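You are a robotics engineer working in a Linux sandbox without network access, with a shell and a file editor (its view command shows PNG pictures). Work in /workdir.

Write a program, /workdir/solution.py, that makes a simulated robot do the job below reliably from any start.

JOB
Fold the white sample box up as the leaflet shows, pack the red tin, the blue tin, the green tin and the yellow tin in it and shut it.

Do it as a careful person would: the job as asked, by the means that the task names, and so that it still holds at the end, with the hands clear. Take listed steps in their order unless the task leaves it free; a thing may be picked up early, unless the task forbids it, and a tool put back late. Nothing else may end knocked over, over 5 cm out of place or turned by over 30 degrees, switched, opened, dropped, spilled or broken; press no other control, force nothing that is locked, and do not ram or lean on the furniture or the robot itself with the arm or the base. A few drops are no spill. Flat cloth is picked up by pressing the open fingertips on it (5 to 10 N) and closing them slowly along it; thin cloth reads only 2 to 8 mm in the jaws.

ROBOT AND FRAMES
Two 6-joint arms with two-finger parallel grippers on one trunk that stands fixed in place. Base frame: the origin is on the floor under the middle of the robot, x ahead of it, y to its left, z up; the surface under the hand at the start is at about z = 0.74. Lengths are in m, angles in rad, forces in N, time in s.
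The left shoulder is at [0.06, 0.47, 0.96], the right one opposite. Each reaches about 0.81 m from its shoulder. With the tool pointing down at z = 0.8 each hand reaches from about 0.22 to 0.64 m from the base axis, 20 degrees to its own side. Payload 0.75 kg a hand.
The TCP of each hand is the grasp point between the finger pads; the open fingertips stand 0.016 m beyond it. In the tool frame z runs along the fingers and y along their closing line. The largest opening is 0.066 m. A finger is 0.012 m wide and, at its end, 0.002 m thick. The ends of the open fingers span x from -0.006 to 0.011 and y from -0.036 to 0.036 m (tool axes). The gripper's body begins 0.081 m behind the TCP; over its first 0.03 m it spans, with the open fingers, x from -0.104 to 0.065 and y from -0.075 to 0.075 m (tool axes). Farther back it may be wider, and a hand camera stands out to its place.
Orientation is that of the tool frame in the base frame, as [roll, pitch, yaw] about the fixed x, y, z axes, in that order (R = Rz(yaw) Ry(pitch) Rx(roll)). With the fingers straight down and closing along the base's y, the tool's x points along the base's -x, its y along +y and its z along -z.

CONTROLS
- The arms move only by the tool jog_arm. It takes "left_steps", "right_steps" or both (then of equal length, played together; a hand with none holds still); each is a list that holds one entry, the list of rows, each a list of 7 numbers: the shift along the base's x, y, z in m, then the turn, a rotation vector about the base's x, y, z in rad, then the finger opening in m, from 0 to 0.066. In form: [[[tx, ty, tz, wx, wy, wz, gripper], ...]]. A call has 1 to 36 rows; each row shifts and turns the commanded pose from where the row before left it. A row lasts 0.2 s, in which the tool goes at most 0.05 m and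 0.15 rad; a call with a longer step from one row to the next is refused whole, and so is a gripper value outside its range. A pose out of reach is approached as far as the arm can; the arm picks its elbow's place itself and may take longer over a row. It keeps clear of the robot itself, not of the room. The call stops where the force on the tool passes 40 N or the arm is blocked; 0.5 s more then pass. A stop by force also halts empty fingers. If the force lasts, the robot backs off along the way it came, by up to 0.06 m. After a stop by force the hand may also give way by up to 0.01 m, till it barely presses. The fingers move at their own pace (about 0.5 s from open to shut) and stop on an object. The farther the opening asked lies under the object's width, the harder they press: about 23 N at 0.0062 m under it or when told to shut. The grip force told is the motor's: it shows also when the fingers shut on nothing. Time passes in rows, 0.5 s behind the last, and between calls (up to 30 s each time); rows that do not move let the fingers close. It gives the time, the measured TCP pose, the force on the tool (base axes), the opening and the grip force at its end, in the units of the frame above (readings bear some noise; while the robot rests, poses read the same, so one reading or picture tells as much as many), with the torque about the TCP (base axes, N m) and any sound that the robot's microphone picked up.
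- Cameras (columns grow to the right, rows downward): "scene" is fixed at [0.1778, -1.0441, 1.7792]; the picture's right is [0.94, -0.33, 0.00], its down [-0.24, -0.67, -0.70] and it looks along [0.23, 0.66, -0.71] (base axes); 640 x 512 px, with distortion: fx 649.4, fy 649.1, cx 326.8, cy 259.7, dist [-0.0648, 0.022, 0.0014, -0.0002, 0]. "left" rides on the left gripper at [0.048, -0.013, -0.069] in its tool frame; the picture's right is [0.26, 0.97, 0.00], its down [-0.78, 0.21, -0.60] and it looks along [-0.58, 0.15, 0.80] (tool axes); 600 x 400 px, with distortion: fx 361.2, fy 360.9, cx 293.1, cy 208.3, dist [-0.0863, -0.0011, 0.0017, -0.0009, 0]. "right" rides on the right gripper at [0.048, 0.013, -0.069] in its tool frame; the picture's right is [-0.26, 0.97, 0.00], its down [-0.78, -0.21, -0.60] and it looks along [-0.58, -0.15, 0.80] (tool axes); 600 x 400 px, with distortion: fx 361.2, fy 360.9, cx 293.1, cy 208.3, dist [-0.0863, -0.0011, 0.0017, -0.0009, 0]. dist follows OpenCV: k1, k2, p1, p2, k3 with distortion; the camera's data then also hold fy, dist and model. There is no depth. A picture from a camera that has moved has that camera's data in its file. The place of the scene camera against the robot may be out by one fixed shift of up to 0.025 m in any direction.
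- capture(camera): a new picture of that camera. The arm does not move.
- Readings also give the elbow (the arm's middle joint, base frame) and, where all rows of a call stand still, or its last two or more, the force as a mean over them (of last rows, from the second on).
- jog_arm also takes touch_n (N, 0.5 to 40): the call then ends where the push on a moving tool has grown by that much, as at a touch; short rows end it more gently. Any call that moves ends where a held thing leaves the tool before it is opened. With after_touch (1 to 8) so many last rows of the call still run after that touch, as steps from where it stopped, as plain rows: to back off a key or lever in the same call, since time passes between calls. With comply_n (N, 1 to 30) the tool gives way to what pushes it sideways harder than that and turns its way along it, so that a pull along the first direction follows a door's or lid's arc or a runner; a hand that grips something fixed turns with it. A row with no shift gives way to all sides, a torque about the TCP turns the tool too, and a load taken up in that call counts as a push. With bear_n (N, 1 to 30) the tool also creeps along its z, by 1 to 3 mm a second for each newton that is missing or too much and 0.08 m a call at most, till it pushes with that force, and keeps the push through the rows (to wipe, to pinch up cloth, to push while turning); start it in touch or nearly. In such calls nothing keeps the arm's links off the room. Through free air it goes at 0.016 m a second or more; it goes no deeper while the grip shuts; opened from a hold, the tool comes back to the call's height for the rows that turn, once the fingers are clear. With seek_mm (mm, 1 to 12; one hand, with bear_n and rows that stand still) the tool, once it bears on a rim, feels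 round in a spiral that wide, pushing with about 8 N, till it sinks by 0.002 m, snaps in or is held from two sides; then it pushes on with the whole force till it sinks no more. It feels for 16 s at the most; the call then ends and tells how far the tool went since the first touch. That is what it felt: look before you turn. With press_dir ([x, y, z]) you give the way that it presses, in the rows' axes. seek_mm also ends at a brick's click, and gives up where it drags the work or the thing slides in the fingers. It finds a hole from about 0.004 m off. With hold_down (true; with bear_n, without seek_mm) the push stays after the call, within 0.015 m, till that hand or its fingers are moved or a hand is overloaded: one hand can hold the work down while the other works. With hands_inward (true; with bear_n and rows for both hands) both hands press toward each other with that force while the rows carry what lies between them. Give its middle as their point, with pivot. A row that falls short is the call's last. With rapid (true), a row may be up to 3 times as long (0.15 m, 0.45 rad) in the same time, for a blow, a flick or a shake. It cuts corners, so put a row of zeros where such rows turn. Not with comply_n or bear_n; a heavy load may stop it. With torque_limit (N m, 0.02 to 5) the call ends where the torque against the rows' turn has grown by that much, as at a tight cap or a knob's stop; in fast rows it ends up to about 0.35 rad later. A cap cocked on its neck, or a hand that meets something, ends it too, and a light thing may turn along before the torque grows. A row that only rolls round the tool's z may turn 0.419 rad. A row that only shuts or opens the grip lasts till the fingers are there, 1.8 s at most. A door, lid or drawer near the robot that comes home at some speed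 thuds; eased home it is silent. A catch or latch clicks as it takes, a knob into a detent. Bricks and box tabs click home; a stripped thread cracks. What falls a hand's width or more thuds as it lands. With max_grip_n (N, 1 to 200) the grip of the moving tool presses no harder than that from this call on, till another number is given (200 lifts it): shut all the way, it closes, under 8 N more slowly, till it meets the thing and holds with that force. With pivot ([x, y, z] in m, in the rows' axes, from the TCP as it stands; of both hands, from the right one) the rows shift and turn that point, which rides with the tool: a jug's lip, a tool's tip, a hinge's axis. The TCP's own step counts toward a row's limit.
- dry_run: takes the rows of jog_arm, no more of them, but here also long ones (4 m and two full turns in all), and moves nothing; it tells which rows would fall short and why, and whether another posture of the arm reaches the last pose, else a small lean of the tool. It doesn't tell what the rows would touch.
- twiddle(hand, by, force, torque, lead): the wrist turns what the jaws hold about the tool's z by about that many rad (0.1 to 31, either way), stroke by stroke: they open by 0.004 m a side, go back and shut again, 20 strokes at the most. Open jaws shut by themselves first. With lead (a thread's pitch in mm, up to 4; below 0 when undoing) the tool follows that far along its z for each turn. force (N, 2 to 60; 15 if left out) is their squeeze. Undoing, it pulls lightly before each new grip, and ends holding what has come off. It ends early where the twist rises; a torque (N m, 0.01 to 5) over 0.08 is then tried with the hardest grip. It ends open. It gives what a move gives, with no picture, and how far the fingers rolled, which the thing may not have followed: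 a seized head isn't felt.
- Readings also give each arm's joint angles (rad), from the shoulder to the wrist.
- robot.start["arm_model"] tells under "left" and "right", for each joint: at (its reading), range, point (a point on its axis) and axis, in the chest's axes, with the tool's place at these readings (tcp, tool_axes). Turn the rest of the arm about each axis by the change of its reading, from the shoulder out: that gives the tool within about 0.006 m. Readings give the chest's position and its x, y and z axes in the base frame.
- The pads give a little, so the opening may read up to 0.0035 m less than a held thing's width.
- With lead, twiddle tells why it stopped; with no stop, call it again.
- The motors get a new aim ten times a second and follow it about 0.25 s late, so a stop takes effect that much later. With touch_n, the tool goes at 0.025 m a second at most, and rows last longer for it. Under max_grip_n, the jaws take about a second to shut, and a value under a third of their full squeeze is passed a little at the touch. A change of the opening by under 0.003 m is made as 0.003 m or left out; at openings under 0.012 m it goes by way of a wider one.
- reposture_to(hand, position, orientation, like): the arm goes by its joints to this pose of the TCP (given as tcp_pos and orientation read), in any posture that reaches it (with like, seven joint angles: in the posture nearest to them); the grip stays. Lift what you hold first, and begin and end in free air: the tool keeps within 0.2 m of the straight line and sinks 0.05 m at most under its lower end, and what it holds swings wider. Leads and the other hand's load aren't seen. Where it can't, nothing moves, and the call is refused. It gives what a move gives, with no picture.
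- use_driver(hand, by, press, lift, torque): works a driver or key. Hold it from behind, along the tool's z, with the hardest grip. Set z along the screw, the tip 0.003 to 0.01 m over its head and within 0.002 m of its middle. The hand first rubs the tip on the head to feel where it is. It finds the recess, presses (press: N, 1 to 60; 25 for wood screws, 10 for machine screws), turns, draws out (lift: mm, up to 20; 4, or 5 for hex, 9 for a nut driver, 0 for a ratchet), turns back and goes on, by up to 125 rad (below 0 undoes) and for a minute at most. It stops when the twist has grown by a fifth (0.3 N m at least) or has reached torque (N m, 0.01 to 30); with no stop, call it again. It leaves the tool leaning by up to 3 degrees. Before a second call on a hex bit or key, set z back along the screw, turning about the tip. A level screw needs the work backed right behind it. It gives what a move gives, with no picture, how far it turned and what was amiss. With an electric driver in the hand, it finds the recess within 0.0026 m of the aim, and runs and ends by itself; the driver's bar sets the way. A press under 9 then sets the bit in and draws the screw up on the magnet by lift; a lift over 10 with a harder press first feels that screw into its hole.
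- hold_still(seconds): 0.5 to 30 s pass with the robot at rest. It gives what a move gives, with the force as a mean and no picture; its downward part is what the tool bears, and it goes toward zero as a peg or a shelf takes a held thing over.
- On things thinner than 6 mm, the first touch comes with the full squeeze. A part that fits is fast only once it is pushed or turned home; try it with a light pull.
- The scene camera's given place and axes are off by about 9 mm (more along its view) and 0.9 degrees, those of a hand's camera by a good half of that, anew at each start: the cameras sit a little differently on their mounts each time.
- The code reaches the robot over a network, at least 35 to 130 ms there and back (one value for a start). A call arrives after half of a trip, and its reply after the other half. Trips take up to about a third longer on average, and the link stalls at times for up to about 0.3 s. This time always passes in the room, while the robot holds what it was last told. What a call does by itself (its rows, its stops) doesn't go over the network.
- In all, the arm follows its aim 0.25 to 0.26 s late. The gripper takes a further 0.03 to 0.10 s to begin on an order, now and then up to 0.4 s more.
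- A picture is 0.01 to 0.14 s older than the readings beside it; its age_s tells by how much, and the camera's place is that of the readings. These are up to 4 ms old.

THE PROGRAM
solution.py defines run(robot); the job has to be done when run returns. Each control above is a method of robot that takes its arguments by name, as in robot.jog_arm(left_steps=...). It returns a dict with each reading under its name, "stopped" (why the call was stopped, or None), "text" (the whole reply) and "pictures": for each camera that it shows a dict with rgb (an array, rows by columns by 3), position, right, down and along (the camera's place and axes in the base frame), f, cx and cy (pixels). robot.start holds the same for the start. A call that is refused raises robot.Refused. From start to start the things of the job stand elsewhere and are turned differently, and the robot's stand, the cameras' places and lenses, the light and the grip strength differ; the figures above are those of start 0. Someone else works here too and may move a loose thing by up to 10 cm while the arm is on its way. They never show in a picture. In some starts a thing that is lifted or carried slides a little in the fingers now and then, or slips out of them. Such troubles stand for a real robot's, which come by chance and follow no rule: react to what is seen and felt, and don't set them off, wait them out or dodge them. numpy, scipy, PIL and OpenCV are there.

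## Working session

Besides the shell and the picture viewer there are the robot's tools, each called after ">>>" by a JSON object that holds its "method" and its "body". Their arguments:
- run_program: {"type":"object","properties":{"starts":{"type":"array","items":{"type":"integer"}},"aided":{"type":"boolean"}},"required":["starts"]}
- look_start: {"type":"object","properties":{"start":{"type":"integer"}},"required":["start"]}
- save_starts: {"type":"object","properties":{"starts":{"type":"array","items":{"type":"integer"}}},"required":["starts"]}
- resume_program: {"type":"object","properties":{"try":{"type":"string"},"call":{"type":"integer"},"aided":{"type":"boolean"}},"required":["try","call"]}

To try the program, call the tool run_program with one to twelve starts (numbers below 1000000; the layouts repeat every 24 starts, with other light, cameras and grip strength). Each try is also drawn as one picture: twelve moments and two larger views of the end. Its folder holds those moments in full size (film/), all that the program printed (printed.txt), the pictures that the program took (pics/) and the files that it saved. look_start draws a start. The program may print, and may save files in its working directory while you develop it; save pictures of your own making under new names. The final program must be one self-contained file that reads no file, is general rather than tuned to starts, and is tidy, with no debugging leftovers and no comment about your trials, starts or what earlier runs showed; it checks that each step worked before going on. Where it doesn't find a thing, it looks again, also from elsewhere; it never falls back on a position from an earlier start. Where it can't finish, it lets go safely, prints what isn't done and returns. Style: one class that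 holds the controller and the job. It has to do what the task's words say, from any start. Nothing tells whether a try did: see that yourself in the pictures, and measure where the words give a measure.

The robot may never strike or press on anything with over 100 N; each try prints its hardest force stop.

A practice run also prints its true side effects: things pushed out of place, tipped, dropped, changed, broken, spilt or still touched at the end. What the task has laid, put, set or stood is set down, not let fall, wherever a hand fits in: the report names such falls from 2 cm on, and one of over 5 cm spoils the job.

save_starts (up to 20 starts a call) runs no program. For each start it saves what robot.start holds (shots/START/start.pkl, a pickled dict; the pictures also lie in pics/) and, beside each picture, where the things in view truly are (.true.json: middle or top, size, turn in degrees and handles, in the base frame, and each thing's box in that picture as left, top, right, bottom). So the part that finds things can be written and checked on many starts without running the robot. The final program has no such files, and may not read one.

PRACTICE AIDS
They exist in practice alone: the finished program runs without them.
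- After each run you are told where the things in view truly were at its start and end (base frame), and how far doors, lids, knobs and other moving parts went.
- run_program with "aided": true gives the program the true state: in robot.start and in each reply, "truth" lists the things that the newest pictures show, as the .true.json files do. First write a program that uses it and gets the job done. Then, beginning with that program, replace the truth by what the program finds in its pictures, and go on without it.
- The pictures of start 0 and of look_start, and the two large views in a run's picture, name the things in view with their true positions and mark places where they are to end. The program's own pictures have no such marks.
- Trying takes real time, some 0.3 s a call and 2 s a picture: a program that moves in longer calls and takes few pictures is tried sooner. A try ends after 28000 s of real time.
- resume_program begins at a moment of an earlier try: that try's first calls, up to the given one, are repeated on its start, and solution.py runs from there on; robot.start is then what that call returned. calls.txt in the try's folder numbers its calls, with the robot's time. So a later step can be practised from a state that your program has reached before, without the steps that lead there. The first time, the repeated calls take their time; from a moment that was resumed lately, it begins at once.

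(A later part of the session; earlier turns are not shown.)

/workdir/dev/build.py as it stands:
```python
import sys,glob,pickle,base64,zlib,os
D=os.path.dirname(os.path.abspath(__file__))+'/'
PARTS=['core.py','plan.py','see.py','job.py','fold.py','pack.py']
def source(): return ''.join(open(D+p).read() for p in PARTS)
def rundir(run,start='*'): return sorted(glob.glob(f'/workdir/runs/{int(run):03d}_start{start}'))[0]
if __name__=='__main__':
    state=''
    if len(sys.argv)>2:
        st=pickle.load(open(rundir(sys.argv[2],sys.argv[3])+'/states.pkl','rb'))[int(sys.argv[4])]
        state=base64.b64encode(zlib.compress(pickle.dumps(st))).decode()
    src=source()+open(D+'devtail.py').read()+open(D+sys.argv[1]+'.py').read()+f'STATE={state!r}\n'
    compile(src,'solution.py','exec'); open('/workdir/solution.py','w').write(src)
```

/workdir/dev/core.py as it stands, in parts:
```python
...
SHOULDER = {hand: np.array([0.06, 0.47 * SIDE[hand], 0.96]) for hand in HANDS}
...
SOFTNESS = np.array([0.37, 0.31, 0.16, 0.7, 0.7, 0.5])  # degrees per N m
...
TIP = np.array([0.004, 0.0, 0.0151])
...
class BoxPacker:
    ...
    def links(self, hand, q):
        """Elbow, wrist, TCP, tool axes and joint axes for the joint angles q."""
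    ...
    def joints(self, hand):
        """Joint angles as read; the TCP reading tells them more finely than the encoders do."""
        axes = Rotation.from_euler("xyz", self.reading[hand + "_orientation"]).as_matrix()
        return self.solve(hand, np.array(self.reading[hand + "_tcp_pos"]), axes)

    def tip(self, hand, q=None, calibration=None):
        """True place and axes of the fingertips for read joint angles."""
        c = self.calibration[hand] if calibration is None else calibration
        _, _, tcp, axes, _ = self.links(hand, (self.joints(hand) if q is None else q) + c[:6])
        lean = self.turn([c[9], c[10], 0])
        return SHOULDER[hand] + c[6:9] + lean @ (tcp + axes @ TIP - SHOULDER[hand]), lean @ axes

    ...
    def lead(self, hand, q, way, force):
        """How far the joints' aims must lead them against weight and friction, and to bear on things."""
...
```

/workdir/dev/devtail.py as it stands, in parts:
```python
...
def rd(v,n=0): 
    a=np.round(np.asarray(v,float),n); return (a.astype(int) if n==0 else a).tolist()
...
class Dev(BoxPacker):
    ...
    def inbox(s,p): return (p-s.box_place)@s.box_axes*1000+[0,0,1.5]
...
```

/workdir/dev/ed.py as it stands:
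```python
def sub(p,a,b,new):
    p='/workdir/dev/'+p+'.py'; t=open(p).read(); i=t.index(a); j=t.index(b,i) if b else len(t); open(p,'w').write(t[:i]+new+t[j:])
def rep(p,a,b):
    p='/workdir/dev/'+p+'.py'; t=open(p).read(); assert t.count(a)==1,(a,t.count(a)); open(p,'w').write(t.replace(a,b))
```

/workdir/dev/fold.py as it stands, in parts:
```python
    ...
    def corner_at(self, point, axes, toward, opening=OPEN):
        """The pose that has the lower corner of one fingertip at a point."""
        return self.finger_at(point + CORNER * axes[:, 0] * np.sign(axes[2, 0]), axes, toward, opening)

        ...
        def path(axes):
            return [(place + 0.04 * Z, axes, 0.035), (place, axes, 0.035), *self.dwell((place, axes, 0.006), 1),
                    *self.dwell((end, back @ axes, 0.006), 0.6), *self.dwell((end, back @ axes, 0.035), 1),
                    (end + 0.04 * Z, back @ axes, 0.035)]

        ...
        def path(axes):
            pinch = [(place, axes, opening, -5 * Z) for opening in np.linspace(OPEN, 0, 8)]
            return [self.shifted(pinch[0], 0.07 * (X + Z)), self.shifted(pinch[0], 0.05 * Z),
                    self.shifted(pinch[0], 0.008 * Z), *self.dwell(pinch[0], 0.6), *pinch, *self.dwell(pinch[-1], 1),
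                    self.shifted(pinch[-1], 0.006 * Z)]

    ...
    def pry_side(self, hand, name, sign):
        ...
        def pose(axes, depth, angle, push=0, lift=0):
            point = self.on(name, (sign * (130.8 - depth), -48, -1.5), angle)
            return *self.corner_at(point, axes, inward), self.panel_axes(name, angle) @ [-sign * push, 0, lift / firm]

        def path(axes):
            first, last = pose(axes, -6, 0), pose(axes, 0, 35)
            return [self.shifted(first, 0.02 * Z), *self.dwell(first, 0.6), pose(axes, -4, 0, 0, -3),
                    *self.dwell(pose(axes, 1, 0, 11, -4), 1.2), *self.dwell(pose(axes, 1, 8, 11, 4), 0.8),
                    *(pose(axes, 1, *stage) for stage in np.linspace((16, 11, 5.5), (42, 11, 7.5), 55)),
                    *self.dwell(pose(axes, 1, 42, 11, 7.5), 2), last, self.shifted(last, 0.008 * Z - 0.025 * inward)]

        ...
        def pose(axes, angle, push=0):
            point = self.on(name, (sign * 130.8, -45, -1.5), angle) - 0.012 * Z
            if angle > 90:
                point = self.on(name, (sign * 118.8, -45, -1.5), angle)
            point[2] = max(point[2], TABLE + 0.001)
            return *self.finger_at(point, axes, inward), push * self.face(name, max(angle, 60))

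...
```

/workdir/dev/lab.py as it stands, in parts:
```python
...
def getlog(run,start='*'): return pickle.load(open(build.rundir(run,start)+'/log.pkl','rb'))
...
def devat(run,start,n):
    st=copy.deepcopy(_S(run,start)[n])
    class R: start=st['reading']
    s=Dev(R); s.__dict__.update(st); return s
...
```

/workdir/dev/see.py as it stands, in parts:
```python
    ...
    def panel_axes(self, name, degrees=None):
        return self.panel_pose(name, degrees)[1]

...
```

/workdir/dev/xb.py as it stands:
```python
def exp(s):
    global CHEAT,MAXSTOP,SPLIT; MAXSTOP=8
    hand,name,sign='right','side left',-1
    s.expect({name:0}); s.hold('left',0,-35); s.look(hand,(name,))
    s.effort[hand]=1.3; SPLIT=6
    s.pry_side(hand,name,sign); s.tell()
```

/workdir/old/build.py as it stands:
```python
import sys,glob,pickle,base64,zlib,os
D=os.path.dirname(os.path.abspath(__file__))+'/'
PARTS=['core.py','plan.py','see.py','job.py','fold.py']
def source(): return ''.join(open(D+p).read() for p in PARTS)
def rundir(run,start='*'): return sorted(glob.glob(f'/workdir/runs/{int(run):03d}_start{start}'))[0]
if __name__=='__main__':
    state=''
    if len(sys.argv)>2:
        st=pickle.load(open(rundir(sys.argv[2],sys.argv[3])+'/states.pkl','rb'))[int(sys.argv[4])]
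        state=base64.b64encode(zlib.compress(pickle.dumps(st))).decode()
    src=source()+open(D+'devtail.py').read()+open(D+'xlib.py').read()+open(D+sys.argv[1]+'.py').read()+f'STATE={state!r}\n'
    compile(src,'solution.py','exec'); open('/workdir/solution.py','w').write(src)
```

>>> {"method": "resume_program", "body": {"try": "058_start52", "call": 119, "aided": true}}

```text
start 52: the program ran to its end; ended at 360 s after 17 calls; force stops 0; side effects: sample box is still touched; picture: runs/062_start52/film.png
truly, at the start (base frame, m): white sample box middle [0.351, 0.042, 0.741], turned -1.0 degrees; red tin middle [0.317, -0.244, 0.754], turned -99.0 degrees; white sample box inside top [0.351, 0.044, 0.743], turned -1.0 degrees; blue tin middle [0.395, -0.24, 0.754], turned -90.0 degrees; green tin middle [0.473, -0.236, 0.754], turned -81.0 degrees; yellow tin middle [0.551, -0.231, 0.754], turned -72.0 degrees; green cloth middle [0.46, -0.414, 0.758], its own corners [[0.438, -0.306, 0.741], [0.443, -0.423, 0.745], [0.451, -0.579, 0.741], [0.55, -0.345, 0.741]], 38% lying open; tin carrier middle [0.434, -0.238, 0.743], turned -87.0 degrees; white sample box left side middle [0.24, 0.044, 0.741], turned to 0.0 degrees (shut 90.0, open 0.0); white sample box inner wall middle [0.348, -0.104, 0.741], turned to -0.0 degrees (shut 90.0, open 0.0); white sample box left front ear middle [0.238, -0.058, 0.741], turned to 0.0 degrees (shut 90.0, open 0.0); white sample box front wall middle [0.349, -0.059, 0.741], turned to -0.0 degrees (shut 90.0, open 0.0); white sample box left back ear middle [0.242, 0.145, 0.741], turned to 0.0 degrees (shut 90.0, open 0.0); white sample box wall top middle [0.348, -0.082, 0.741], turned to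 -0.0 degrees (shut 90.0, open 0.0); white sample box back wall middle [0.353, 0.144, 0.741], turned to -0.0 degrees (shut 90.0, open 0.0); white sample box right front ear middle [0.46, -0.062, 0.741], turned to -0.0 degrees (shut 90.0, open 0.0)
truly, at the end (base frame, m): white sample box middle [0.394, 0.003, 0.741], turned -1.0 degrees; red tin middle [0.317, -0.244, 0.754], turned -99.0 degrees; white sample box inside top [0.394, 0.005, 0.743], turned -1.0 degrees; blue tin middle [0.395, -0.24, 0.754], turned -90.0 degrees; green tin middle [0.473, -0.236, 0.754], turned -81.0 degrees; yellow tin middle [0.551, -0.231, 0.754], turned -72.0 degrees; white sample box left front ear middle [0.281, -0.097, 0.742], turned to 0.0 degrees (shut 90.0, open 0.0); white sample box left side middle [0.282, 0.005, 0.742], turned to 0.1 degrees (shut 90.0, open 0.0); white sample box front wall middle [0.392, -0.098, 0.742], turned to 0.1 degrees (shut 90.0, open 0.0); white sample box wall top middle [0.391, -0.121, 0.742], turned to -0.0 degrees (shut 90.0, open 0.0); white sample box right side middle [0.501, 0.002, 0.753], turned to 35.7 degrees (shut 90.0, open 0.0); white sample box inner wall middle [0.391, -0.143, 0.742], turned to 0.0 degrees (shut 90.0, open 0.0); white sample box right front ear middle [0.499, -0.101, 0.753], turned to 0.0 degrees (shut 90.0, open 0.0); white sample box back wall middle [0.395, 0.105, 0.742], turned to 0.0 degrees (shut 90.0, open 0.0); white sample box left back ear middle [0.285, 0.106, 0.742], turned to 0.0 degrees (shut 90.0, open 0.0); tin carrier middle [0.434, -0.238, 0.743], turned -87.0 degrees
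truly, parts that move: white sample box left side turns from 90 (shut) to 0 (open) degrees: 0 at the start, 0 to 14.9 on the way, 0.1 at the end; white sample box inner wall turns from 90 (shut) to 0 (open) degrees: -0 at the start, -0 to -0 on the way, 0 at the end; white sample box left front ear turns from 90 (shut) to 0 (open) degrees: 0 at the start, 0 to 0 on the way, 0 at the end; white sample box front wall turns from 90 (shut) to 0 (open) degrees: -0 at the start, -0 to 0.1 on the way, 0.1 at the end; white sample box left back ear turns from 90 (shut) to 0 (open) degrees: 0 at the start, 0 to 0 on the way, 0 at the end; white sample box wall top turns from 90 (shut) to 0 (open) degrees: -0 at the start, -0 to -0 on the way, -0 at the end; white sample box back wall turns from 90 (shut) to 0 (open) degrees: -0 at the start, -0 to -0 on the way, 0 at the end; white sample box right front ear turns from 90 (shut) to 0 (open) degrees: -0 at the start, -0 to -0 on the way, 0 at the end
136  box [394, 3, 741] y-1 t0 sR=36
 0@0 1@32 2@34 3@93 4@117
136  box [394, 3, 741] y-1 t0 sR=36
== end @136 t=360
```

```bash
cd /workdir && cat runs/062_start52/notes.txt | cut -c1-170
```

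```text
120: r[-66, -121, 170] e[0, -1, -1] g66 F14 box [395, 4, 741] y-2 t0 sR=36 <travel
121: snap right touched ()
121: refit 1   255/269 d[-1, -1] 0.1 sR=39/36 sL=-3/0
122: r[-106, -43, 29] e[-2, 2, 2] g66 F11 box [395, 4, 741] y-2 t0 sR=36 <travel
123: l[8, -34, 5] e[5, -3, 3] g0 F28 r[-96, -47, 6] e[1, -2, -1] g66 F23 box [395, 4, 741] y-2 t0 sR=36 <pry_side
124: l[8, -34, 5] e[5, -3, 3] g0 F26 r[-96, -47, 11] e[1, -2, -2] g66 F20 box [395, 4, 741] y-2 t0 sL=6 sR=36 <pry_side
125: l[7, -34, 5] e[5, -3, 3] g0 F29 r[-96, -47, 15] e[0, -2, -3] g66 F20 box [395, 4, 741] y-1 t0 sL=13 sR=36 <pry_side
126: l[6, -34, 5] e[3, -3, 3] g0 F25 r[-96, -48, 15] e[0, -3, -5] g66 F21 box [395, 4, 741] y-1 t0 sL=13 sR=36 <pry_side
127: l[6, -35, 5] e[3, -3, 3] g0 F26 r[-96, -49, 15] e[-1, -4, -7] g66 F20 box [395, 4, 741] y-1 t0 sL=13 sR=36 <pry_side
128: l[6, -35, 5] e[3, -3, 3] g0 F27 r[-95, -49, 16] e[-1, -4, -8] g66 F21 box [395, 4, 741] y-1 t0 sL=15 sR=36 <pry_side
129: l[5, -35, 5] e[3, -3, 3] g0 F28 r[-72, -59, 25] e[21, -14, -1] g66 F9 box [394, 4, 741] y-1 t0 sR=36 <pry_side
130: l[5, -35, 5] e[2, -3, 3] g0 F27 r[-68, -54, 29] e[25, -9, 1] g66 F8 box [394, 4, 741] y-1 t0 sR=36 <pry_side
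131: l[5, -35, 5] e[2, -3, 3] g0 F28 r[-66, -55, 29] e[25, -10, 0] g66 F9 box [394, 3, 741] y-1 t0 sR=36 <pry_side
132: l[5, -35, 5] e[2, -3, 3] g0 F28 r[-66, -55, 29] e[25, -10, -1] g66 F9 box [394, 3, 741] y-1 t0 sR=36 <pry_side
133: l[5, -35, 5] e[2, -3, 3] g0 F28 r[-64, -56, 30] e[25, -11, -2] g66 F8 box [394, 3, 741] y-1 t0 sR=36 <pry_side
134: l[5, -35, 5] e[2, -3, 3] g0 F30 r[-64, -56, 31] e[25, -11, -2] g66 F7 box [394, 3, 741] y-1 t0 sR=36 <pry_side
135: l[5, -35, 5] e[2, -3, 3] g0 F29 r[-63, -55, 32] e[26, -10, -1] g66 F8 box [394, 3, 741] y-1 t0 sR=36 <pry_side
136: l[5, -35, 5] e[2, -3, 3] g0 F25 r[-118, -45, 35] e[-1, 0, -3] g66 F15 box [394, 3, 741] y-1 t0 sR=36 <pry_side
```

```bash
cd /workdir && cat dev/lab.py && cat > dev/creep.py <<'E'
from lab import *
run,st=sys.argv[1].split('_'); L=getlog(int(run),st); lo,hi=map(int,sys.argv[2:4])
s=devat(int(run),st,lo)
for n,(name,k,r) in L.items():
    if lo<=n<=hi and name=='jog_arm':
        s.reading=r; tr={t['name'].replace('white sample box ',''):t for t in r.get('truth',[])}
        p,a=s.tip('right'); inward=s.box_axes[:,0]; c=s.inbox(p-(s.corner_at(0*Z,a,inward)[0])); ang=tr['left side']['now']
        print(n,round(r['time_s'],1),rd(c,2),ang,'rel',round(c[2]-39.3*np.sin(np.radians(ang)),2),'F',r['right_wrist_force'],'z',rd(a[:,2]@s.box_axes,2),'x',rd(a[:,0]@s.box_axes,2),'y',rd(a[:,1]@s.box_axes,2),'q',rd(np.degrees(s.joints('right'))))
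E
cd dev && python3 creep.py 62_52 122 130
```

```text
import sys,pickle,numpy as np,cv2
sys.path.insert(0,'/workdir/dev')
import build
from vis import mosaic
STATE=''
exec(compile(build.source()+open(build.D+'devtail.py').read(),'/workdir/solution.py','exec'))
def getlog(run,start='*'): return pickle.load(open(build.rundir(run,start)+'/log.pkl','rb'))
def getstates(run,start='*'): return pickle.load(open(build.rundir(run,start)+'/states.pkl','rb'))
def getdev(run,n,start='*'):
    st=getstates(run,start)[n]
    class R: start=st['reading']
    s=Dev(R); s.__dict__.update(st); return s
def pics(run,start='*',lo=0,hi=9999,cams=None):
    out=[]
    for n,(name,k,r) in getlog(run,start).items():
        if name=='capture' and lo<=n<=hi and (not cams or k['camera'][0] in cams):
            im=r['pictures'][k['camera']]['rgb']; im=getrgb(run,start,n,k['camera']) if im is None else im.copy(); cv2.putText(im,f"{n} {k['camera']}",(5,20),0,0.7,(255,0,0),2); out.append(im)
    return out


import functools,glob,os
@functools.lru_cache(64)
def picfiles(run,start='*'):
    caps=[n for n,(name,k,r) in getlog(run,start).items() if name=='capture']
    fs=sorted(glob.glob(build.rundir(run,start)+'/pics/*.png'),key=lambda f:int(os.path.basename(f).split('_')[0]))
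    return dict(zip(caps,fs[-len(caps):]))
def getrgb(run,start,n,cam):
    f=picfiles(run,start)[n]; assert cam in os.path.basename(f)
    return cv2.imread(f)[...,::-1].copy()
_L=functools.lru_cache(16)(getlog); _S=functools.lru_cache(16)(getstates)
def devat(run,start,n):
    st=copy.deepcopy(_S(run,start)[n])
    class R: start=st['reading']
    s=Dev(R); s.__dict__.update(st); return s
def viewat(s,run,start,n):
    name,k,r=_L(run,start)[n]; h=k['camera']; s.reading=_S(run,start)[n]['reading']
    return s.make_view(h,dict(r['pictures'][h],rgb=getrgb(run,start,n,h)))
122 331.6 [-138.43, -46.58, 21.67] 0.0 rel 21.67 F [-4.8, -5.8, 7.8] z [0.06, 0.76, -0.64] x [0.08, -0.64, -0.76] y [-0.99, -0.01, -0.1] q [55, 32, 122, 125, 27, -161]
123 334.8 [-128.94, -49.59, -0.38] -0.0 rel -0.38 F [-16.9, -8.1, 13.3] z [0.07, 0.76, -0.65] x [0.06, -0.65, -0.75] y [-1.0, 0.01, -0.09] q [53, 36, 121, 126, 29, -163]
124 336.9 [-128.83, -49.97, 4.2] 6.1 rel 0.02 F [-8.7, 10.5, -15.1] z [0.06, 0.76, -0.65] x [0.07, -0.65, -0.75] y [-1.0, 0.0, -0.09] q [53, 36, 121, 125, 28, -162]
125 338.9 [-128.32, -50.05, 8.48] 12.6 rel -0.09 F [-8.7, 11.2, -14.4] z [0.06, 0.76, -0.65] x [0.07, -0.66, -0.75] y [-1.0, 0.0, -0.09] q [53, 35, 121, 124, 28, -161]
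126 340.8 [-128.12, -50.88, 8.58] 12.9 rel -0.2 F [-10.0, 12.2, -14.1] z [0.06, 0.76, -0.65] x [0.07, -0.66, -0.75] y [-1.0, 0.0, -0.09] q [53, 35, 121, 123, 28, -161]
127 342.6 [-128.11, -51.68, 8.83] 13.4 rel -0.28 F [-10.1, 9.7, -14.9] z [0.06, 0.75, -0.65] x [0.07, -0.66, -0.75] y [-1.0, 0.0, -0.09] q [53, 35, 121, 123, 28, -160]
128 344.4 [-127.81, -51.66, 9.89] 14.9 rel -0.22 F [-10.4, 10.2, -15.0] z [0.06, 0.75, -0.65] x [0.07, -0.66, -0.75] y [-1.0, 0.0, -0.09] q [53, 34, 121, 123, 28, -160]
129 346.2 [-104.51, -59.75, 17.77] 0.1 rel 17.7 F [-0.1, -1.3, -9.1] z [0.11, 0.75, -0.66] x [0.03, -0.66, -0.75] y [-0.99, 0.06, -0.1] q [50, 33, 121, 122, 26, -158]
130 348.1 [-100.33, -55.67, 21.85] 0.1 rel 21.79 F [-1.7, -1.7, -7.4] z [0.11, 0.75, -0.65] x [0.04, -0.66, -0.75] y [-0.99, 0.06, -0.1] q [50, 33, 120, 121, 26, -157]
```

```bash
cd /workdir/dev && cat > /tmp/k.py <<'E'
import sys; sys.path.insert(0,'/workdir/dev')
from lab import *
for run,st,n in((62,52,127),(58,52,111)):
    s=devat(run,str(st),n); q=s.joints('right')
    elbow,wrist,tcp,axes,ja=s.links('right',q); sh=SHOULDER['right']; piv=np.array([sh,sh,elbow,wrist,wrist,wrist])
    J=np.cross(ja,tcp+axes@TIP-piv); C=J.T@np.diag(np.radians(SOFTNESS))@J*1000
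    print(rd(np.degrees(q))); print(C.round(2)); print(np.linalg.inv(C).round(2))
E
python3 /tmp/k.py
```

```text
[53, 35, 121, 123, 28, -160]
[[ 1.64 -0.37  0.39]
 [-0.37  1.04  0.91]
 [ 0.39  0.91  1.6 ]]
[[ 1.15  1.3  -1.02]
 [ 1.3   3.39 -2.24]
 [-1.02 -2.24  2.15]]
[38, 55, 62, 30, 52, -69]
[[ 2.06 -0.85  0.75]
 [-0.85  1.65  0.73]
 [ 0.75  0.73  2.28]]
[[ 1.02  0.78 -0.58]
 [ 0.78  1.3  -0.67]
 [-0.58 -0.67  0.84]]
```

```bash
cd /workdir/dev && cat > /tmp/k.py <<'E'
import sys; sys.path.insert(0,'/workdir/dev')
from lab import *
for n in range(122,131):
    s=devat(62,'52',n); s2=devat(62,'52',n+1); q=s.joints('right'); aim=s2.aim['right']
    elbow,wrist,tcp,axes,ja=s.links('right',q); sh=SHOULDER['right']; piv=np.array([sh,sh,elbow,wrist,wrist,wrist])
    J=np.cross(ja,tcp+axes@TIP-piv); tau=np.degrees(aim-q-s.lead('right',q,0,0*Z))/SOFTNESS
    print(n,'q',rd(np.degrees(q),2),'tau',rd(tau,1),'way',rd(s.way['right']),'cmd',rd(J@s.force['right']*s.effort['right'],1),s.reading['right_wrist_force'],s.reading['right_wrist_torque'])
print(J.round(3))
E
python3 /tmp/k.py
```

```text
122 q [54.66, 32.32, 122.16, 124.96, 27.39, -161.08] tau [-0.1, 3.6, -1.5, 1.3, 0.6, -1.8] way [1, 1, -1, 1, 1, -1] cmd [0.0, 0.0, 0.0, 0.0, 0.0, 0.0] [-4.8, -5.8, 7.8] [-0.32, -0.09, -0.07]
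123 q [53.24, 36.4, 120.53, 126.15, 28.74, -162.89] tau [-6.0, 3.4, -4.3, 2.7, -1.3, -3.2] way [-1, 1, -1, -1, -1, 1] cmd [-6.2, 0.1, -2.5, 1.2, -1.8, -0.1] [-16.9, -8.1, 13.3] [0.28, 0.64, 0.48]
124 q [53.19, 35.53, 120.7, 125.0, 28.29, -161.94] tau [-6.1, -5.6, -0.7, 3.2, -0.6, -2.9] way [-1, -1, 1, -1, -1, 1] cmd [-6.4, -2.8, -4.1, 1.4, -1.1, -0.1] [-8.7, 10.5, -15.1] [0.31, 0.37, 0.08]
125 q [53.11, 34.76, 120.72, 123.65, 27.79, -160.54] tau [-6.6, -6.1, -0.2, 3.0, -0.9, -2.6] way [-1, -1, 1, -1, -1, 1] cmd [-6.6, -2.4, -4.0, 1.3, -1.4, -0.1] [-8.7, 11.2, -14.4] [0.1, 0.21, -0.01]
126 q [52.98, 34.71, 120.83, 123.48, 27.88, -160.54] tau [-6.5, -6.7, -0.9, 2.5, -1.4, -1.6] way [-1, -1, 1, -1, -1, 1] cmd [-6.7, -2.1, -3.9, 1.3, -1.4, -0.1] [-10.0, 12.2, -14.1] [-0.08, 0.14, -0.16]
127 q [52.89, 34.57, 120.85, 122.88, 27.69, -159.85] tau [-6.5, -6.9, -1.1, 2.5, -1.5, -1.9] way [-1, -1, 1, -1, -1, 1] cmd [-6.7, -1.9, -3.8, 1.3, -1.6, -0.1] [-10.1, 9.7, -14.9] [0.34, 0.32, 0.14]
128 q [52.91, 34.38, 120.91, 122.9, 27.57, -159.81] tau [-6.8, -6.9, -1.5, 1.7, -1.7, -0.8] way [-1, -1, 1, -1, -1, 1] cmd [-6.7, -1.6, -3.7, 1.3, -1.6, -0.1] [-10.4, 10.2, -15.0] [0.3, 0.32, 0.02]
129 q [50.29, 33.0, 120.8, 122.0, 26.22, -158.3] tau [-0.1, -3.1, -1.0, 2.1, -0.1, -2.7] way [-1, -1, 1, -1, -1, 1] cmd [-6.6, -1.4, -3.8, 1.2, -1.7, -0.1] [-0.1, -1.3, -9.1] [0.21, 0.09, 0.01]
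130 q [50.1, 32.94, 119.86, 120.94, 26.25, -157.5] tau [0.1, -3.4, -0.4, 2.7, -0.5, -3.1] way [-1, -1, -1, -1, -1, 1] cmd [-6.7, -1.1, -3.6, 1.2, -1.8, -0.1] [-1.7, -1.7, -7.4] [-0.02, 0.02, -0.01]
[[-0.419  0.247  0.   ]
 [-0.128 -0.153 -0.48 ]
 [-0.269 -0.321 -0.267]
 [ 0.08   0.025  0.036]
 [-0.098  0.143  0.127]
 [-0.004  0.    -0.001]]
```

```bash
cd /workdir && python3 - <<'E'
import sys; sys.path.insert(0,'dev')
from ed import *
rep('fold','''            return *self.corner_at(point, axes, inward), self.panel_axes(name, angle) @ [-sign * push, 0, lift / firm]
''','''            force = [-sign * push, 0.6 * max(lift, 0) / firm, lift / firm]
            return *self.corner_at(point, axes, inward), self.panel_axes(name, angle) @ force
''')
rep('fold','np.linspace((16, 11, 5.5), (42, 11, 7.5), 55)','np.linspace((15, 11, 6.5), (40, 11, 8.5), 55)')
rep('fold','pose(axes, 1, 42, 11, 7.5), 2)','pose(axes, 1, 40, 11, 8.5), 2)')
E
sed -i 's/effort\[hand\]=1.3/effort[hand]=1.0/' dev/xb.py; python3 dev/build.py xb 58 52 119
```

```text
(no output)
```

>>> {"method": "resume_program", "body": {"try": "058_start52", "call": 119, "aided": true}}

```text
start 52: the program ran to its end; ended at 361 s after 17 calls; force stops 0; side effects: sample box is still touched; picture: runs/063_start52/film.png
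truly, at the start (base frame, m): white sample box middle [0.351, 0.042, 0.741], turned -1.0 degrees; red tin middle [0.317, -0.244, 0.754], turned -99.0 degrees; white sample box inside top [0.351, 0.044, 0.743], turned -1.0 degrees; blue tin middle [0.395, -0.24, 0.754], turned -90.0 degrees; green tin middle [0.473, -0.236, 0.754], turned -81.0 degrees; yellow tin middle [0.551, -0.231, 0.754], turned -72.0 degrees; green cloth middle [0.46, -0.414, 0.758], its own corners [[0.438, -0.306, 0.741], [0.443, -0.423, 0.745], [0.451, -0.579, 0.741], [0.55, -0.345, 0.741]], 38% lying open; tin carrier middle [0.434, -0.238, 0.743], turned -87.0 degrees; white sample box left side middle [0.24, 0.044, 0.741], turned to 0.0 degrees (shut 90.0, open 0.0); white sample box inner wall middle [0.348, -0.104, 0.741], turned to -0.0 degrees (shut 90.0, open 0.0); white sample box left front ear middle [0.238, -0.058, 0.741], turned to 0.0 degrees (shut 90.0, open 0.0); white sample box front wall middle [0.349, -0.059, 0.741], turned to -0.0 degrees (shut 90.0, open 0.0); white sample box left back ear middle [0.242, 0.145, 0.741], turned to 0.0 degrees (shut 90.0, open 0.0); white sample box wall top middle [0.348, -0.082, 0.741], turned to -0.0 degrees (shut 90.0, open 0.0); white sample box back wall middle [0.353, 0.144, 0.741], turned to -0.0 degrees (shut 90.0, open 0.0); white sample box right front ear middle [0.46, -0.062, 0.741], turned to -0.0 degrees (shut 90.0, open 0.0)
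truly, at the end (base frame, m): white sample box middle [0.389, 0.003, 0.741], turned -2.0 degrees; red tin middle [0.317, -0.244, 0.754], turned -99.0 degrees; white sample box inside top [0.389, 0.004, 0.743], turned -2.0 degrees; blue tin middle [0.395, -0.24, 0.754], turned -90.0 degrees; green tin middle [0.473, -0.236, 0.754], turned -81.0 degrees; yellow tin middle [0.551, -0.231, 0.754], turned -72.0 degrees; white sample box left front ear middle [0.275, -0.096, 0.742], turned to 0.0 degrees (shut 90.0, open 0.0); white sample box left side middle [0.278, 0.006, 0.742], turned to 0.0 degrees (shut 90.0, open 0.0); white sample box front wall middle [0.386, -0.099, 0.742], turned to 0.1 degrees (shut 90.0, open 0.0); white sample box wall top middle [0.386, -0.122, 0.742], turned to -0.0 degrees (shut 90.0, open 0.0); white sample box right side middle [0.497, -0.001, 0.753], turned to 35.7 degrees (shut 90.0, open 0.0); white sample box inner wall middle [0.385, -0.144, 0.742], turned to 0.0 degrees (shut 90.0, open 0.0); white sample box right front ear middle [0.493, -0.103, 0.753], turned to 0.0 degrees (shut 90.0, open 0.0); white sample box back wall middle [0.393, 0.104, 0.741], turned to 0.0 degrees (shut 90.0, open 0.0); white sample box left back ear middle [0.282, 0.106, 0.742], turned to 0.0 degrees (shut 90.0, open 0.0); tin carrier middle [0.434, -0.238, 0.743], turned -87.0 degrees
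truly, parts that move: white sample box left side turns from 90 (shut) to 0 (open) degrees: 0 at the start, 0 to 13.7 on the way, 0 at the end; white sample box inner wall turns from 90 (shut) to 0 (open) degrees: -0 at the start, -0 to -0 on the way, 0 at the end; white sample box left front ear turns from 90 (shut) to 0 (open) degrees: 0 at the start, 0 to 0 on the way, 0 at the end; white sample box front wall turns from 90 (shut) to 0 (open) degrees: -0 at the start, -0 to 0.1 on the way, 0.1 at the end; white sample box left back ear turns from 90 (shut) to 0 (open) degrees: 0 at the start, 0 to 0 on the way, 0 at the end; white sample box wall top turns from 90 (shut) to 0 (open) degrees: -0 at the start, -0 to -0 on the way, -0 at the end; white sample box back wall turns from 90 (shut) to 0 (open) degrees: -0 at the start, -0 to -0 on the way, 0 at the end; white sample box right front ear turns from 90 (shut) to 0 (open) degrees: -0 at the start, -0 to -0 on the way, 0 at the end
136  box [389, 3, 741] y-2 t0 sR=36
 0@0 1@32 2@34 3@93 4@117
136  box [389, 3, 741] y-2 t0 sR=36
== end @136 t=361
```

```bash
cd /workdir/dev && python3 creep.py 63_52 122 137 | cut -c1-100; sed -i 's/devat(62/devat(63/g; s/range(122,131)/range(123,135)/' /tmp/k.py; python3 /tmp/k.py | cut -c1-175
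```

```text
122 331.6 [-137.68, -45.94, 23.16] 0.0 rel 23.16 F [-3.8, -4.4, 7.4] z [0.06, 0.77, -0.64] x [0.08, 
123 334.8 [-129.53, -49.54, -0.25] -0.0 rel -0.25 F [-14.4, -5.6, 13.9] z [0.06, 0.76, -0.65] x [0.0
124 336.8 [-129.46, -49.81, 4.69] 7.2 rel -0.23 F [-4.6, 9.4, -15.7] z [0.06, 0.76, -0.65] x [0.08, 
125 338.9 [-128.34, -49.7, 10.04] 13.7 rel 0.73 F [-6.0, 4.1, -15.5] z [0.06, 0.76, -0.65] x [0.08, 
126 340.7 [-111.6, -51.14, 20.29] 0.0 rel 20.29 F [-1.7, -0.6, -9.7] z [0.1, 0.77, -0.63] x [0.06, -
127 342.6 [-110.72, -51.34, 21.5] 0.0 rel 21.5 F [-1.3, -0.6, -9.6] z [0.1, 0.77, -0.63] x [0.06, -0
128 344.4 [-109.54, -50.84, 24.03] 0.0 rel 24.03 F [-0.2, 1.5, -9.4] z [0.1, 0.77, -0.63] x [0.06, -
129 346.2 [-107.54, -51.7, 25.21] 0.0 rel 25.21 F [0.5, 0.1, -9.3] z [0.1, 0.77, -0.63] x [0.06, -0.
130 348.0 [-107.61, -51.31, 25.92] 0.0 rel 25.92 F [1.3, 1.7, -9.4] z [0.1, 0.77, -0.63] x [0.06, -0
131 350.1 [-104.51, -48.85, 29.24] 0.0 rel 29.24 F [-1.1, -2.0, -8.8] z [0.1, 0.77, -0.63] x [0.06, 
132 351.9 [-102.62, -49.0, 30.01] 0.0 rel 30.01 F [-1.8, -1.9, -9.9] z [0.1, 0.77, -0.63] x [0.06, -
133 353.7 [-101.9, -48.9, 31.91] 0.0 rel 31.91 F [0.3, 0.7, -9.2] z [0.1, 0.77, -0.63] x [0.06, -0.6
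134 355.6 [-101.08, -48.91, 32.67] 0.0 rel 32.67 F [-0.9, -0.3, -8.1] z [0.1, 0.77, -0.63] x [0.06, 
135 357.4 [-100.63, -48.67, 33.37] 0.0 rel 33.37 F [0.0, 0.8, -7.9] z [0.11, 0.77, -0.63] x [0.06, -
136 360.6 [-150.44, -48.79, 28.82] 0.0 rel 28.82 F [6.9, 7.5, -10.2] z [0.06, 0.76, -0.65] x [0.08, 
123 q [53.19, 36.43, 120.47, 125.62, 28.9, -162.68] tau [-4.5, 3.7, -3.2, 3.2, -1.2, -3.7] way [-1, 1, -1, -1, -1, 1] cmd [-4.8, 0.5, -1.7, 0.9, -1.5, -0.0] [-14.4, -5.6, 13.9
124 q [53.15, 35.54, 120.76, 124.87, 28.67, -162.25] tau [-4.1, -5.8, -1.2, 3.1, -0.4, -2.3] way [-1, -1, 1, -1, -1, 1] cmd [-4.5, -3.0, -4.3, 1.2, -0.4, -0.0] [-4.6, 9.4, -15
125 q [53.12, 34.54, 120.78, 123.61, 27.87, -160.89] tau [-4.5, -6.4, -1.8, 3.2, 0.2, -2.3] way [-1, -1, 1, -1, -1, 1] cmd [-4.6, -3.7, -5.2, 1.3, -0.2, -0.1] [-6.0, 4.1, -15.
126 q [51.34, 33.44, 120.62, 123.91, 28.01, -160.58] tau [0.1, -3.7, -0.8, 2.1, -0.4, -1.9] way [-1, -1, 1, -1, -1, 1] cmd [-4.5, -3.6, -5.3, 1.3, -0.2, -0.1] [-1.7, -0.6, -9.
127 q [51.19, 33.26, 120.55, 123.33, 27.93, -160.07] tau [0.2, -3.9, -0.5, 2.2, -0.6, -1.9] way [-1, -1, 1, -1, -1, 1] cmd [-4.6, -3.4, -5.3, 1.3, -0.3, -0.1] [-1.3, -0.6, -9.
128 q [51.04, 32.98, 120.43, 122.67, 27.92, -159.48] tau [0.4, -3.7, 0.1, 2.4, -0.9, -2.0] way [-1, -1, 1, -1, -1, 1] cmd [-4.6, -3.2, -5.3, 1.3, -0.4, -0.1] [-0.2, 1.5, -9.4]
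129 q [51.0, 32.59, 120.45, 122.68, 27.21, -159.45] tau [0.1, -3.1, -0.3, 1.6, -0.2, -1.0] way [-1, -1, 1, -1, -1, 1] cmd [-4.7, -3.0, -5.3, 1.3, -0.5, -0.1] [0.5, 0.1, -9.3] 
130 q [51.05, 32.5, 120.4, 122.5, 27.12, -159.2] tau [-0.3, -3.4, -0.4, 1.0, -0.3, -0.4] way [-1, -1, 1, -1, -1, 1] cmd [-4.7, -2.8, -5.2, 1.3, -0.5, -0.1] [1.3, 1.7, -9.4] [0
131 q [50.93, 32.26, 119.64, 121.03, 26.55, -157.46] tau [-0.4, -3.2, -1.0, 2.2, 0.2, -2.7] way [-1, -1, -1, -1, -1, 1] cmd [-4.8, -2.6, -5.2, 1.2, -0.7, -0.1] [-1.1, -2.0, -8
132 q [50.66, 32.24, 119.39, 120.19, 26.55, -156.91] tau [-0.0, -3.7, 0.0, 2.5, -0.1, -2.6] way [-1, -1, -1, -1, -1, 1] cmd [-4.8, -2.4, -5.1, 1.2, -0.8, -0.1] [-1.8, -1.9, -9
133 q [50.55, 32.0, 119.36, 119.75, 26.57, -156.54] tau [-0.1, -3.4, -0.4, 2.2, -0.4, -2.2] way [-1, -1, -1, -1, -1, 1] cmd [-4.8, -2.2, -5.1, 1.2, -0.9, -0.1] [0.3, 0.7, -9.2
134 q [50.48, 31.89, 119.26, 119.35, 26.42, -156.17] tau [-0.1, -3.2, -0.1, 2.3, -0.3, -2.3] way [-1, -1, -1, -1, -1, 1] cmd [-4.8, -2.1, -5.0, 1.2, -0.9, -0.1] [-0.9, -0.3, -
[[-0.426  0.246  0.   ]
 [-0.12  -0.145 -0.486]
 [-0.262 -0.317 -0.277]
 [ 0.079  0.027  0.039]
 [-0.106  0.138  0.127]
 [-0.004  0.    -0.001]]
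```

```bash
cd /workdir; grep -n "pry_side\|hold\|LETGO" runs/058_start52/notes.txt | sed -n '12,50p' | cut -c1-150
```

```text
163:129: l[6, -35, 5] e[2, -4, 3] g0 F21 r[-95, -48, 16] e[22, -4, -21] g66 F19 box [394, 3, 741] y-1 t0 sL=14 sR=36 <pry_side
164:130: l[5, -35, 5] e[1, -4, 3] g0 F23 r[-66, -54, 32] e[51, -10, -5] g66 F9 box [394, 3, 741] y-1 t0 sR=36 <pry_side
165:131: l[4, -35, 5] e[0, -4, 3] g0 F21 r[-118, -46, 35] e[-1, -2, -3] g66 F15 box [392, 3, 741] y-1 t0 sR=36 <pry_side
174:137: l[4, -34, 5] e[-1, -4, 3] g0 F25 r[-78, -55, 22] e[39, -10, -16] g66 F7 box [394, 2, 741] y0 t0 sR=36 <pry_side
175:138: l[4, -34, 5] e[-1, -4, 3] g0 F24 r[-64, -55, 32] e[54, -11, -6] g66 F8 box [394, 2, 741] y0 t0 sR=36 <pry_side
176:139: l[3, -34, 5] e[-1, -4, 3] g0 F24 r[-118, -45, 36] e[-1, 0, -1] g66 F15 box [393, 2, 741] y0 t0 sR=36 <pry_side
185:145: l[2, -34, 5] e[-1, -4, 3] g0 F23 r[-69, -56, 27] e[48, -11, -11] g66 F10 box [397, 2, 741] y1 t0 sR=36 <pry_side
186:146: l[2, -34, 5] e[-2, -4, 3] g0 F22 r[-60, -57, 34] e[57, -12, -4] g66 F8 box [397, 2, 741] y1 t0 sR=36 <pry_side
187:147: l[2, -35, 5] e[-2, -5, 3] g0 F22 r[-118, -45, 37] e[-1, 0, -1] g66 F15 box [397, 2, 741] y1 t0 sR=36 <pry_side
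196:153: l[-2, -33, 5] e[-2, -4, 3] g0 F25 r[-65, -58, 28] e[52, -14, -10] g66 F8 box [399, 2, 741] y2 t0 sR=36 <pry_side
197:154: l[-2, -33, 5] e[-2, -4, 3] g0 F23 r[-56, -60, 34] e[62, -15, -4] g66 F8 box [399, 2, 741] y2 t0 sR=36 <pry_side
198:155: l[-2, -33, 5] e[-2, -4, 3] g0 F25 r[-118, -45, 35] e[-1, 0, -3] g66 F15 box [399, 2, 741] y2 t0 sR=36 <pry_side
207:161: l[-5, -33, 5] e[-1, -4, 3] g0 F24 r[-58, -57, 32] e[59, -13, -6] g66 F9 box [405, 2, 741] y4 t0 sL=1 sR=36 <pry_side
208:162: l[-5, -33, 5] e[-1, -4, 3] g0 F23 r[-52, -62, 35] e[65, -17, -3] g66 F9 box [405, 2, 741] y4 t0 sL=1 sR=36 <pry_side
209:163: l[-5, -33, 5] e[-1, -4, 3] g0 F24 r[-117, -45, 36] e[0, -1, -2] g66 F15 box [405, 2, 741] y4 t0 sL=1 sR=36 <pry_side
224:174: l[-1, -36, 5] e[-1, -1, 3] g0 F17 box [405, 2, 742] y4 t0 sL=1 sR=36 <hold
225:175: l[-1, -37, 4] e[-1, -2, 2] g0 F30 box [405, 2, 741] y4 t0 sL=1 sR=36 <hold
230:179: l[-1, -35, 5] e[0, -3, 3] g0 F22 r[-95, -49, 14] e[22, -4, -23] g66 F17 box [406, 0, 741] y4 t0 sL=13 sR=36 <pry_side
231:180: l[-1, -35, 5] e[-1, -3, 3] g0 F24 r[-92, -48, 23] e[25, -3, -15] g66 F17 box [407, 1, 741] y4 t0 sL=26 sR=36 <pry_side
232:181: l[0, -36, 5] e[0, -4, 3] g0 F25 r[-118, -46, 36] e[0, -1, -2] g66 F16 box [408, 0, 741] y4 t0 sL=12 sR=36 <pry_side
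247:191: l[0, -4, 6] e[0, -1, 4] g0 F16 box [408, 0, 741] y4 t0 sL=12 sR=36 <hold
248:192: l[1, -4, 5] e[1, -1, 3] g0 F32 box [408, -1, 741] y4 t0 sL=12 sR=36 <hold
306:233: r[32, -58, 5] e[2, 0, 3] g0 F15 box [408, -2, 742] y3 t0 sL=94 feL=-41 beL?=-41 feR=-33 sR=92 beR=-36 <hold
307:234: r[32, -58, 4] e[2, 0, 2] g0 F26 box [409, -2, 741] y3 t0 sL=94 feL=-41 beL?=-41 feR=-33 sR=92 beR=-36 <hold
345:261: l[31, 61, 6] e[1, -1, 4] g0 F16 box [409, 0, 741] y3 t0 sL=90 feL?=-41 beL=85 feR=-33 sR=90 beR=84 <hold
346:262: l[32, 61, 5] e[2, -1, 3] g0 F24 box [410, -1, 741] y3 t0 sL=90 feL?=-41 beL=85 feR=-33 sR=90 beR=84 <hold
384:289: l[1, 49, 6] e[1, -1, 4] g0 F15 box [410, -4, 741] y3 t0 sL=89 feL=86 beL=85 feR=84 sR=91 beR=84 <hold
385:290: l[1, 49, 5] e[1, -1, 3] g0 F27 box [411, -4, 741] y3 t0 sL=89 feL=86 beL=85 feR=84 sR=91 beR=84 <hold
444:335: r[1, 14, 5] e[1, 2, 3] g0 F11 box [398, -5, 741] y1 t0 sL=90 inner=99 feL=90 front=89 beL=85 rim=80 feR=90 sR=90 beR=84 <hold
445:336: r[1, 15, 4] e[1, 3, 2] g0 F25 box [398, -5, 741] y1 t0 sL=90 inner=99 feL=90 front=89 beL=85 rim=80 feR=90 sR=90 beR=84 <hold
```

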